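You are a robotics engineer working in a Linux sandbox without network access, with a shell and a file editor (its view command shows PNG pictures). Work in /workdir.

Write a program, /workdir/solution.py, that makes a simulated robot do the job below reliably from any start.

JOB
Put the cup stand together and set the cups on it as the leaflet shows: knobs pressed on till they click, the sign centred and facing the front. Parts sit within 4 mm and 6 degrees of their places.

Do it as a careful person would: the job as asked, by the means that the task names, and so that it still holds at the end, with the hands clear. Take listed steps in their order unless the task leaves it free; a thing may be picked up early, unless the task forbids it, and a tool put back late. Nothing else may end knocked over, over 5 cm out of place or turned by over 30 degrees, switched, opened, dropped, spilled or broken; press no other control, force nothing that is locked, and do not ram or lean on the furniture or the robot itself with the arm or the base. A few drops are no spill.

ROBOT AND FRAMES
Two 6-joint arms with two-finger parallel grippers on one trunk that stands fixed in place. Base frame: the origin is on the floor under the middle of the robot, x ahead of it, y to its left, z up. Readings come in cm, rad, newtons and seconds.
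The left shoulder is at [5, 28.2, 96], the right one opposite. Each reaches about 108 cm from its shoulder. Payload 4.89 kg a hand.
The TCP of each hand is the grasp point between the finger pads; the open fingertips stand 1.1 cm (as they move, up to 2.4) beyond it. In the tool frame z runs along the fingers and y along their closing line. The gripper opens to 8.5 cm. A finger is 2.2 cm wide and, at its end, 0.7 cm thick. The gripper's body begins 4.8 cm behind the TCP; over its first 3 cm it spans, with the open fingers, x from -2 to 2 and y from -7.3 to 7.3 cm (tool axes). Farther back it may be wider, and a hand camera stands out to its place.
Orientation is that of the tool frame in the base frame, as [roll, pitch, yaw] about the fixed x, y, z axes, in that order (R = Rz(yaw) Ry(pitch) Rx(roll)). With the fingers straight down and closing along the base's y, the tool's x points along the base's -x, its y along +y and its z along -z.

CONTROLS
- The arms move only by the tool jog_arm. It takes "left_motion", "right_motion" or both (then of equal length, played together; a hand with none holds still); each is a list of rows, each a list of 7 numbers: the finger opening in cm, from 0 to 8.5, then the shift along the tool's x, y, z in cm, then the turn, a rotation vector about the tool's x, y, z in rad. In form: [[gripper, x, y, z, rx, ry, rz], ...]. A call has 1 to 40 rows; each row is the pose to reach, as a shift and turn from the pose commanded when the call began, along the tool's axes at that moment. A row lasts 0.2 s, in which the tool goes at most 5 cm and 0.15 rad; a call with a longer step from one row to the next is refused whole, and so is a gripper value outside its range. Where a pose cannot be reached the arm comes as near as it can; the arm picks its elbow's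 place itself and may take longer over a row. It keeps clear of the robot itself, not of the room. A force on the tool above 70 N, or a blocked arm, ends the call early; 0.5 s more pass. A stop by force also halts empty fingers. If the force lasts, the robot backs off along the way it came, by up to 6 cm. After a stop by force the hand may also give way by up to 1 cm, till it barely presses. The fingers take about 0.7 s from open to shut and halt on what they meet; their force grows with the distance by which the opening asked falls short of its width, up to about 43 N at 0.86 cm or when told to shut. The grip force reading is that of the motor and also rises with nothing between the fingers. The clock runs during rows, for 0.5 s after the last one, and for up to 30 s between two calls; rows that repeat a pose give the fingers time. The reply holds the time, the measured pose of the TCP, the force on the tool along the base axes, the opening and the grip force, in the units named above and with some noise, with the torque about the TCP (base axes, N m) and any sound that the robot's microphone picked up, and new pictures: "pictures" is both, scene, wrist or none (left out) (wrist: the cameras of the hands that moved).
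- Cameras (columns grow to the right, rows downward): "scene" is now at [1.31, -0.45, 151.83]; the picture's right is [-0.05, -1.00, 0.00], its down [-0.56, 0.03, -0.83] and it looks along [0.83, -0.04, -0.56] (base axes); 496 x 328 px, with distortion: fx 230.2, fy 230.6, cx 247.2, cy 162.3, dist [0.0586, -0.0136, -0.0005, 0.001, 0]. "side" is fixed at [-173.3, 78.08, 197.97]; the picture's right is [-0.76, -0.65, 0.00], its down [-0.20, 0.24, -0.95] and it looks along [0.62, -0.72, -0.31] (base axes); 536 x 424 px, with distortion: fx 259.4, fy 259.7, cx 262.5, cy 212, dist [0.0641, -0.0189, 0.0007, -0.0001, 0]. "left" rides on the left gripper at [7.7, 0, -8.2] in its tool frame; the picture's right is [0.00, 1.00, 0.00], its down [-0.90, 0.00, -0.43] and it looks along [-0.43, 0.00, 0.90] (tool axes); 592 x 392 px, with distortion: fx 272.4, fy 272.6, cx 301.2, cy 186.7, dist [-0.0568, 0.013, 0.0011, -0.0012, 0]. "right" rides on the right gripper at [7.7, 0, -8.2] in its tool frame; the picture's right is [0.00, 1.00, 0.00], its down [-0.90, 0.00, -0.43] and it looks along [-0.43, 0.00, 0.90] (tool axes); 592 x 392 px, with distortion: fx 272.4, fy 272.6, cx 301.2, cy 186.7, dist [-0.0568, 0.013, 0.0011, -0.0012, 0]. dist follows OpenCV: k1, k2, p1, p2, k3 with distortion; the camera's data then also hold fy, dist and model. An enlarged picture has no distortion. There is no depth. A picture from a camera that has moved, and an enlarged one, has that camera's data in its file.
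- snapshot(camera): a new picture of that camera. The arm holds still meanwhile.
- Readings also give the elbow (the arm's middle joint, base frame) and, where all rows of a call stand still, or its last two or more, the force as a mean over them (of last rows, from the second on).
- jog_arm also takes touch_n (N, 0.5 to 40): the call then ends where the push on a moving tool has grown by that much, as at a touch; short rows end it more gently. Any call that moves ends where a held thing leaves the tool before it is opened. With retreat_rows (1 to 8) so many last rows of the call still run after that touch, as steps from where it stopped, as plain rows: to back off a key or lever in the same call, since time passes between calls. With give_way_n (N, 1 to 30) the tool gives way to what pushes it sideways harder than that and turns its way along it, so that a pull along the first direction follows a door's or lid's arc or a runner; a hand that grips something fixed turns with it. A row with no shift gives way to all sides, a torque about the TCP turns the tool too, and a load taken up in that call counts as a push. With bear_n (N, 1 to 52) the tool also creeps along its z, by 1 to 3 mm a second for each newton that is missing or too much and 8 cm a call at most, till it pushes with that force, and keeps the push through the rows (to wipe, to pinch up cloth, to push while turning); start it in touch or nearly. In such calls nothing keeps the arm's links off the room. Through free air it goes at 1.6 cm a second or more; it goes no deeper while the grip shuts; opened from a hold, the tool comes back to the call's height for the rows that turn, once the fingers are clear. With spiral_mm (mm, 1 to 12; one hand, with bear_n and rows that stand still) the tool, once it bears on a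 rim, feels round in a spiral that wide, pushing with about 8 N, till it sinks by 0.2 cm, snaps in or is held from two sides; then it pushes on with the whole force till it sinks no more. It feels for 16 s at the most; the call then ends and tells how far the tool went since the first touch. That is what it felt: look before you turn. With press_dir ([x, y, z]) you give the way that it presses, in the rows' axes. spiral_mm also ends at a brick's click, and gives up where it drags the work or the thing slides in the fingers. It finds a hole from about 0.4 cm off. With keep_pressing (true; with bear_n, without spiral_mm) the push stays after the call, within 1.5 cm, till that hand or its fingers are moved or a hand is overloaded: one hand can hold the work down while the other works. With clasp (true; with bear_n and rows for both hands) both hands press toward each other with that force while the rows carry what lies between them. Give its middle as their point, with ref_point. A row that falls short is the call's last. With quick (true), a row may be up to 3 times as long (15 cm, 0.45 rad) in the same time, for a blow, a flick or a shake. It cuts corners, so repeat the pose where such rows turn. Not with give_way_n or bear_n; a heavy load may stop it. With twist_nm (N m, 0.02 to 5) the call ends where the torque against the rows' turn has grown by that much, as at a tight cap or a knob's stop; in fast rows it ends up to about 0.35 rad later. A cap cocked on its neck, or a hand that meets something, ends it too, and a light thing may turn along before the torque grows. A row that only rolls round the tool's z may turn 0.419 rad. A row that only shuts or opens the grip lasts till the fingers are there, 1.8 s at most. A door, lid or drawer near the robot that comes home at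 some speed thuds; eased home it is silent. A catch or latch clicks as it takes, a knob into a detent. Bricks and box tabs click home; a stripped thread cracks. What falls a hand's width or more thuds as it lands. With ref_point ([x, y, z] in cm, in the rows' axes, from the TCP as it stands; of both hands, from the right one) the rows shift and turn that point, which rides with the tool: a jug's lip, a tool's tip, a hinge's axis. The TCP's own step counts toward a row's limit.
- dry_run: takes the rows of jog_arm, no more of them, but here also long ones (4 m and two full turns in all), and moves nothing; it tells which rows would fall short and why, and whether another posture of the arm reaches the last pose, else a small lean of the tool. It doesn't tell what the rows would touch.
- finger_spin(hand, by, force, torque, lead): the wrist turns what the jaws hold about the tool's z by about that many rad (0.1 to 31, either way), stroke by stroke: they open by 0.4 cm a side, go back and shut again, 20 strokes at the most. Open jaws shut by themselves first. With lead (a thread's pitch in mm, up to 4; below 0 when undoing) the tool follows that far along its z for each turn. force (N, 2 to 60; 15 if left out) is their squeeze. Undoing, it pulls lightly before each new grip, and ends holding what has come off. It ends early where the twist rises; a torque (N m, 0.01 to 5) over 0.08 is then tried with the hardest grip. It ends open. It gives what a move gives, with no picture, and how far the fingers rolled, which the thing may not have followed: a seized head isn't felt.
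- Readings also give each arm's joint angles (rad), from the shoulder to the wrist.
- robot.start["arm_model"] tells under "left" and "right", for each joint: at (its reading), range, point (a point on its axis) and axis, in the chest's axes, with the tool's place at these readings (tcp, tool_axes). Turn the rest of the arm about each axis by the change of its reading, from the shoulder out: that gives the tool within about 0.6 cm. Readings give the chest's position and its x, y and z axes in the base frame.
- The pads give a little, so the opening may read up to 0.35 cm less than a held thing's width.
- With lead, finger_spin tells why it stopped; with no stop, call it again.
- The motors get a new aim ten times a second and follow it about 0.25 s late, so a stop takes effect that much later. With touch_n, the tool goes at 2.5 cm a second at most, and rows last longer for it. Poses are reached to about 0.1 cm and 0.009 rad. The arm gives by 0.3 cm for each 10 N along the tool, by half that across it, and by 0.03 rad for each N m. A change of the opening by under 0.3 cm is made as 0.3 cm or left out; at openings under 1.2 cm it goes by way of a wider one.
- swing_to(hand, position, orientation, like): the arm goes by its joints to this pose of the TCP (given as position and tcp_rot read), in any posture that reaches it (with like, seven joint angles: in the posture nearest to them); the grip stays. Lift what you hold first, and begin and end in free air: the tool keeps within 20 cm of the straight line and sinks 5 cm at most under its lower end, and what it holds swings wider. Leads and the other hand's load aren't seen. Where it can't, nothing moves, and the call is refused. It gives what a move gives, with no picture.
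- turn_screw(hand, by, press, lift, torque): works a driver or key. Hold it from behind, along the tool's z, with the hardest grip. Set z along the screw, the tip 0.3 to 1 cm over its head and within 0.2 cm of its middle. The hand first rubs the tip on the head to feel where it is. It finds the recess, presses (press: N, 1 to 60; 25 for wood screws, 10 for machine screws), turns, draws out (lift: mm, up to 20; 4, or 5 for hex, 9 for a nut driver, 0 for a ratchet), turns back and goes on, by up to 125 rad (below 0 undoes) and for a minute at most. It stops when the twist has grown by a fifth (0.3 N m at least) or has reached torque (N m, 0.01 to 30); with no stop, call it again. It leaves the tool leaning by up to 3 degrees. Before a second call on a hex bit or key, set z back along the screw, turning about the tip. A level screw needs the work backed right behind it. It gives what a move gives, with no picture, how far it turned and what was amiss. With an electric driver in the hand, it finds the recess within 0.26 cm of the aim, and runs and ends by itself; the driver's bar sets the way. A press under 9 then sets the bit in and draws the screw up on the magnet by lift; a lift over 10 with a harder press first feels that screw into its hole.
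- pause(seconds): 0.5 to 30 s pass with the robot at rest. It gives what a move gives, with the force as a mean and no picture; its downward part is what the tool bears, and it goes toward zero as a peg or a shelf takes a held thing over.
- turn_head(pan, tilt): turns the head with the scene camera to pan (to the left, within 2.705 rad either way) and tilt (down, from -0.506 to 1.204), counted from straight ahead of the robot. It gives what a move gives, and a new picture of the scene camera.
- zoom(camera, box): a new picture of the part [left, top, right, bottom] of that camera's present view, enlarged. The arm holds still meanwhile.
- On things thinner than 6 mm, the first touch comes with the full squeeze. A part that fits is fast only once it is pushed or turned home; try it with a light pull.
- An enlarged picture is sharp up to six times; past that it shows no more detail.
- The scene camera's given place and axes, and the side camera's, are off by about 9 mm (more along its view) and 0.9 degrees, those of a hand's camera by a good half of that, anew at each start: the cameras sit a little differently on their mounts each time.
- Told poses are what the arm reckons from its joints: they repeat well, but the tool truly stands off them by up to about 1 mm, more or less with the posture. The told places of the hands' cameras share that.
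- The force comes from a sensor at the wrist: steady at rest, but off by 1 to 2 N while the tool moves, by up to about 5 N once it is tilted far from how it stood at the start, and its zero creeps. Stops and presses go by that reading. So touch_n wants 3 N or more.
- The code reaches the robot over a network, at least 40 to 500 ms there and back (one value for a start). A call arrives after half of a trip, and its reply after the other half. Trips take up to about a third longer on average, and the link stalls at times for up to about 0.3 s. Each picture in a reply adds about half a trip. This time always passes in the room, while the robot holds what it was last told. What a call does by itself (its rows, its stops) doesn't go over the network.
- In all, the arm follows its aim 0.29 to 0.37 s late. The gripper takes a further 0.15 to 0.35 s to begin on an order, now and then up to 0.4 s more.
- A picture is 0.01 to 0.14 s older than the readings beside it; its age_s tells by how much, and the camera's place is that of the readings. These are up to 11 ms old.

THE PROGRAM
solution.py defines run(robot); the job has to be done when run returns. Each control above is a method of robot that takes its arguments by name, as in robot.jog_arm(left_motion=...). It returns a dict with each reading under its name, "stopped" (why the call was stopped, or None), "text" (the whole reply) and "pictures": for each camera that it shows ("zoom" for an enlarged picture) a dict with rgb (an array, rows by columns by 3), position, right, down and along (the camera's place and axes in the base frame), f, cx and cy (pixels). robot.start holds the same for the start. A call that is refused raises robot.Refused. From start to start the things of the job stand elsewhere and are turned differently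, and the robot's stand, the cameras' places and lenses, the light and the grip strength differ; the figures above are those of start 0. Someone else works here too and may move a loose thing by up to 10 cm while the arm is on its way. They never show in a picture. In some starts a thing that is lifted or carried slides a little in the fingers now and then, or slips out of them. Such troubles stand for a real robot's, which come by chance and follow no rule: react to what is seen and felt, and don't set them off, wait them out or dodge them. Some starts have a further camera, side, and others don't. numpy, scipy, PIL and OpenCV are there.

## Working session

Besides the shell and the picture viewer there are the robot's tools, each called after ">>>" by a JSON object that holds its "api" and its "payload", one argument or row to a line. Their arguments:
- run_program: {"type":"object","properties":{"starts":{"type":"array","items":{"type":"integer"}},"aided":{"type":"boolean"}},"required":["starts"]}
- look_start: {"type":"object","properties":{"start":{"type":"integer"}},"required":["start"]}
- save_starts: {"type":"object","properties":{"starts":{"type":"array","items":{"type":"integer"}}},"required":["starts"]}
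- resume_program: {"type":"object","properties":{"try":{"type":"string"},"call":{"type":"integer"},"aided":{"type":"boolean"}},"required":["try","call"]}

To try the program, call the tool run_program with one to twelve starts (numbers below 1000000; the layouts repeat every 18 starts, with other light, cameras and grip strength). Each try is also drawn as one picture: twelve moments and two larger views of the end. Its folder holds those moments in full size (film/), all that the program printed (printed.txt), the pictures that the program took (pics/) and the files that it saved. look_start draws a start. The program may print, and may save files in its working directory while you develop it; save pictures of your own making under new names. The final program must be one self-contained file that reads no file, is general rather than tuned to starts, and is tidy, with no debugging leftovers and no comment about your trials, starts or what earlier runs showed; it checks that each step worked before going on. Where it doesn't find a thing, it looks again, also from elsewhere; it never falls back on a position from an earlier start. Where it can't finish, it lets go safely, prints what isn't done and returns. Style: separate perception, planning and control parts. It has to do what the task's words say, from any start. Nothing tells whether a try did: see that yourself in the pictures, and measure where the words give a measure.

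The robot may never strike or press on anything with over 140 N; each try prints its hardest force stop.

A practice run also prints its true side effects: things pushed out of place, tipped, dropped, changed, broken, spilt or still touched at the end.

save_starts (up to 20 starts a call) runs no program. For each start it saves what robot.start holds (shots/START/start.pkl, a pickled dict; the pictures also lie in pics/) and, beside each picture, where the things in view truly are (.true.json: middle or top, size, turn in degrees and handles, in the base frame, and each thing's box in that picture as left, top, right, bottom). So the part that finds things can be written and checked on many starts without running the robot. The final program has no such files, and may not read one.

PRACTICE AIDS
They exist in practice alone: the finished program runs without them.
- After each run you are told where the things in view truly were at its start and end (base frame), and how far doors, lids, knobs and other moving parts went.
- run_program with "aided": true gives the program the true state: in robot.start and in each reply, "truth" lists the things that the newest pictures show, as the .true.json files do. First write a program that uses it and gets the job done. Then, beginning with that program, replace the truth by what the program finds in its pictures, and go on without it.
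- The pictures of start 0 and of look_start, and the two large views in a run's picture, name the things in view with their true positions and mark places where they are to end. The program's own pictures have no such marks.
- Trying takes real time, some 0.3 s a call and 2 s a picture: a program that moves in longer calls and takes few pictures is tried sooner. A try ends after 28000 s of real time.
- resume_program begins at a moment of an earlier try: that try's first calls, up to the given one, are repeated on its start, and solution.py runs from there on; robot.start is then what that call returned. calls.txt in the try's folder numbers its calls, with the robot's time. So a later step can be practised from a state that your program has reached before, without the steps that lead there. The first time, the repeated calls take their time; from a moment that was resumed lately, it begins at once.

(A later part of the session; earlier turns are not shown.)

View /tmp/s0.png

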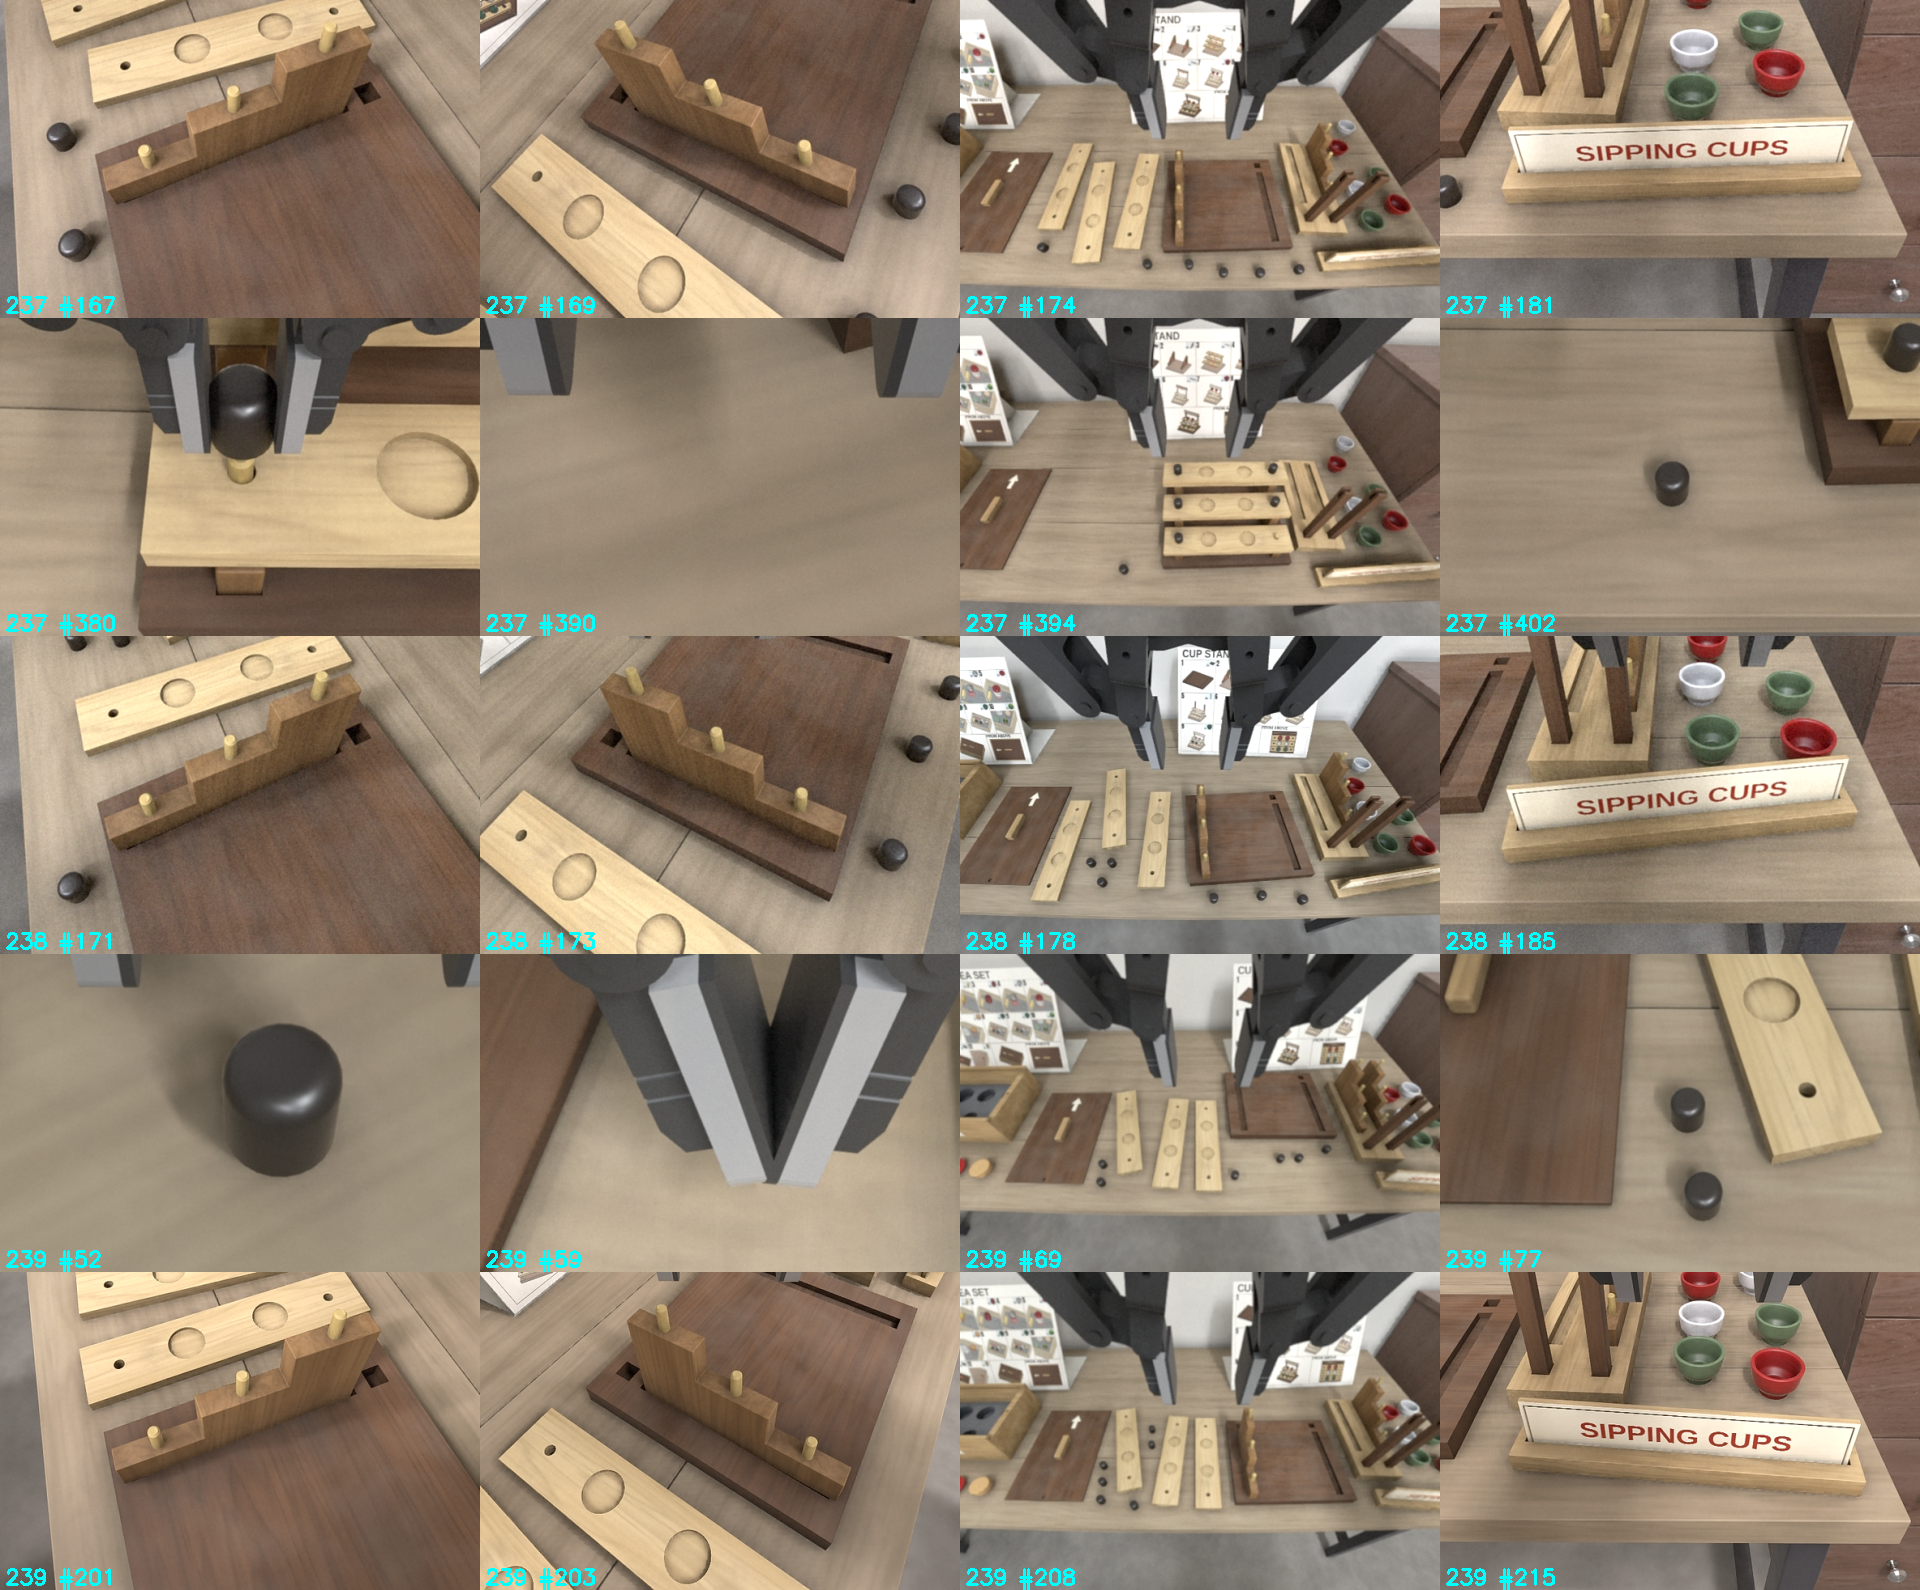

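View /tmp/s1.png

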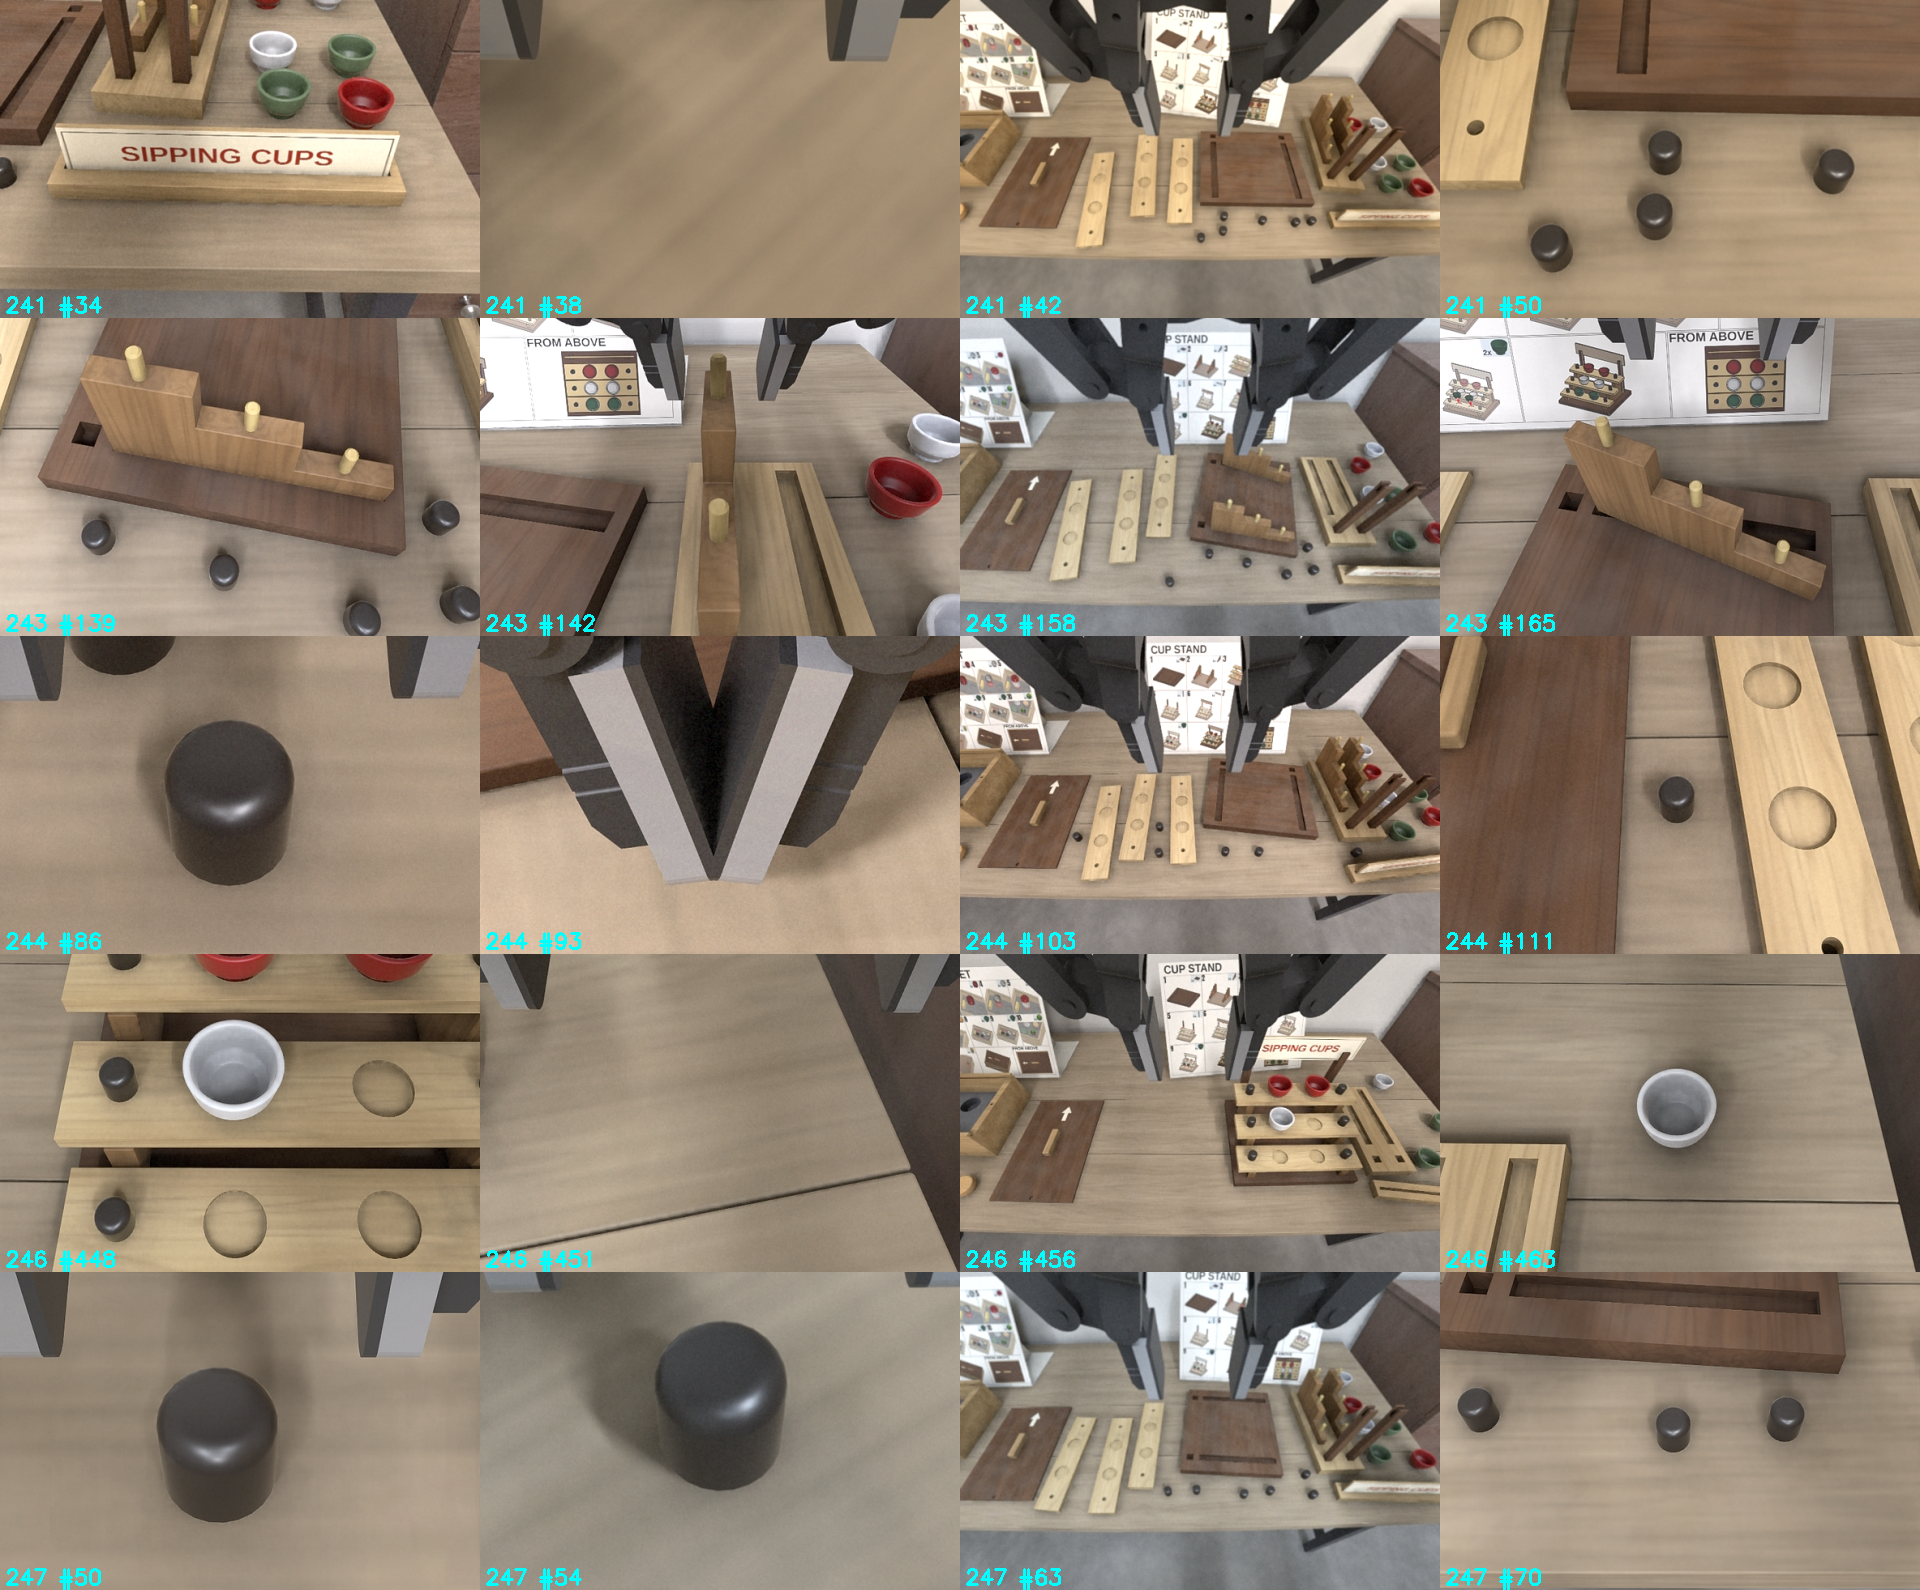

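```bash
cd /workdir && md5sum solution.py runs/030_start237/solution.py runs/030_start248/solution.py && grep -c "DEV\|pickle\|truth" solution.py; tail -12 solution.py
```

```text
dc05c891bff4bbadd83fcbcb465399d5  solution.py
dc05c891bff4bbadd83fcbcb465399d5  runs/030_start237/solution.py
dc05c891bff4bbadd83fcbcb465399d5  runs/030_start248/solution.py
0


def run(robot):
    job = Job(robot)
    try:
        job.do()
    except Setback as setback:
        print(f"Stopped, because {setback}.")
    job.finish()
    undone = collections.Counter(seat.name for seat in job.scene.empty_seats())
    if undone:
        print("Not in place:", ", ".join(f"{count} x {name}" for name, count in undone.items()))
```

```bash
cd /workdir && md5sum solution.py && python3 -m py_compile solution.py && echo compiled && wc -l solution.py && grep -nE "open\(|pickle|truth|imwrite|np\.save|np\.load" solution.py | head; ls -d /workdir/* | head -50
```

```text
dc05c891bff4bbadd83fcbcb465399d5  solution.py
compiled
2667 solution.py
/workdir/__pycache__
/workdir/dev
/workdir/pics
/workdir/runs
/workdir/shots
/workdir/solution.py
/workdir/start0
```

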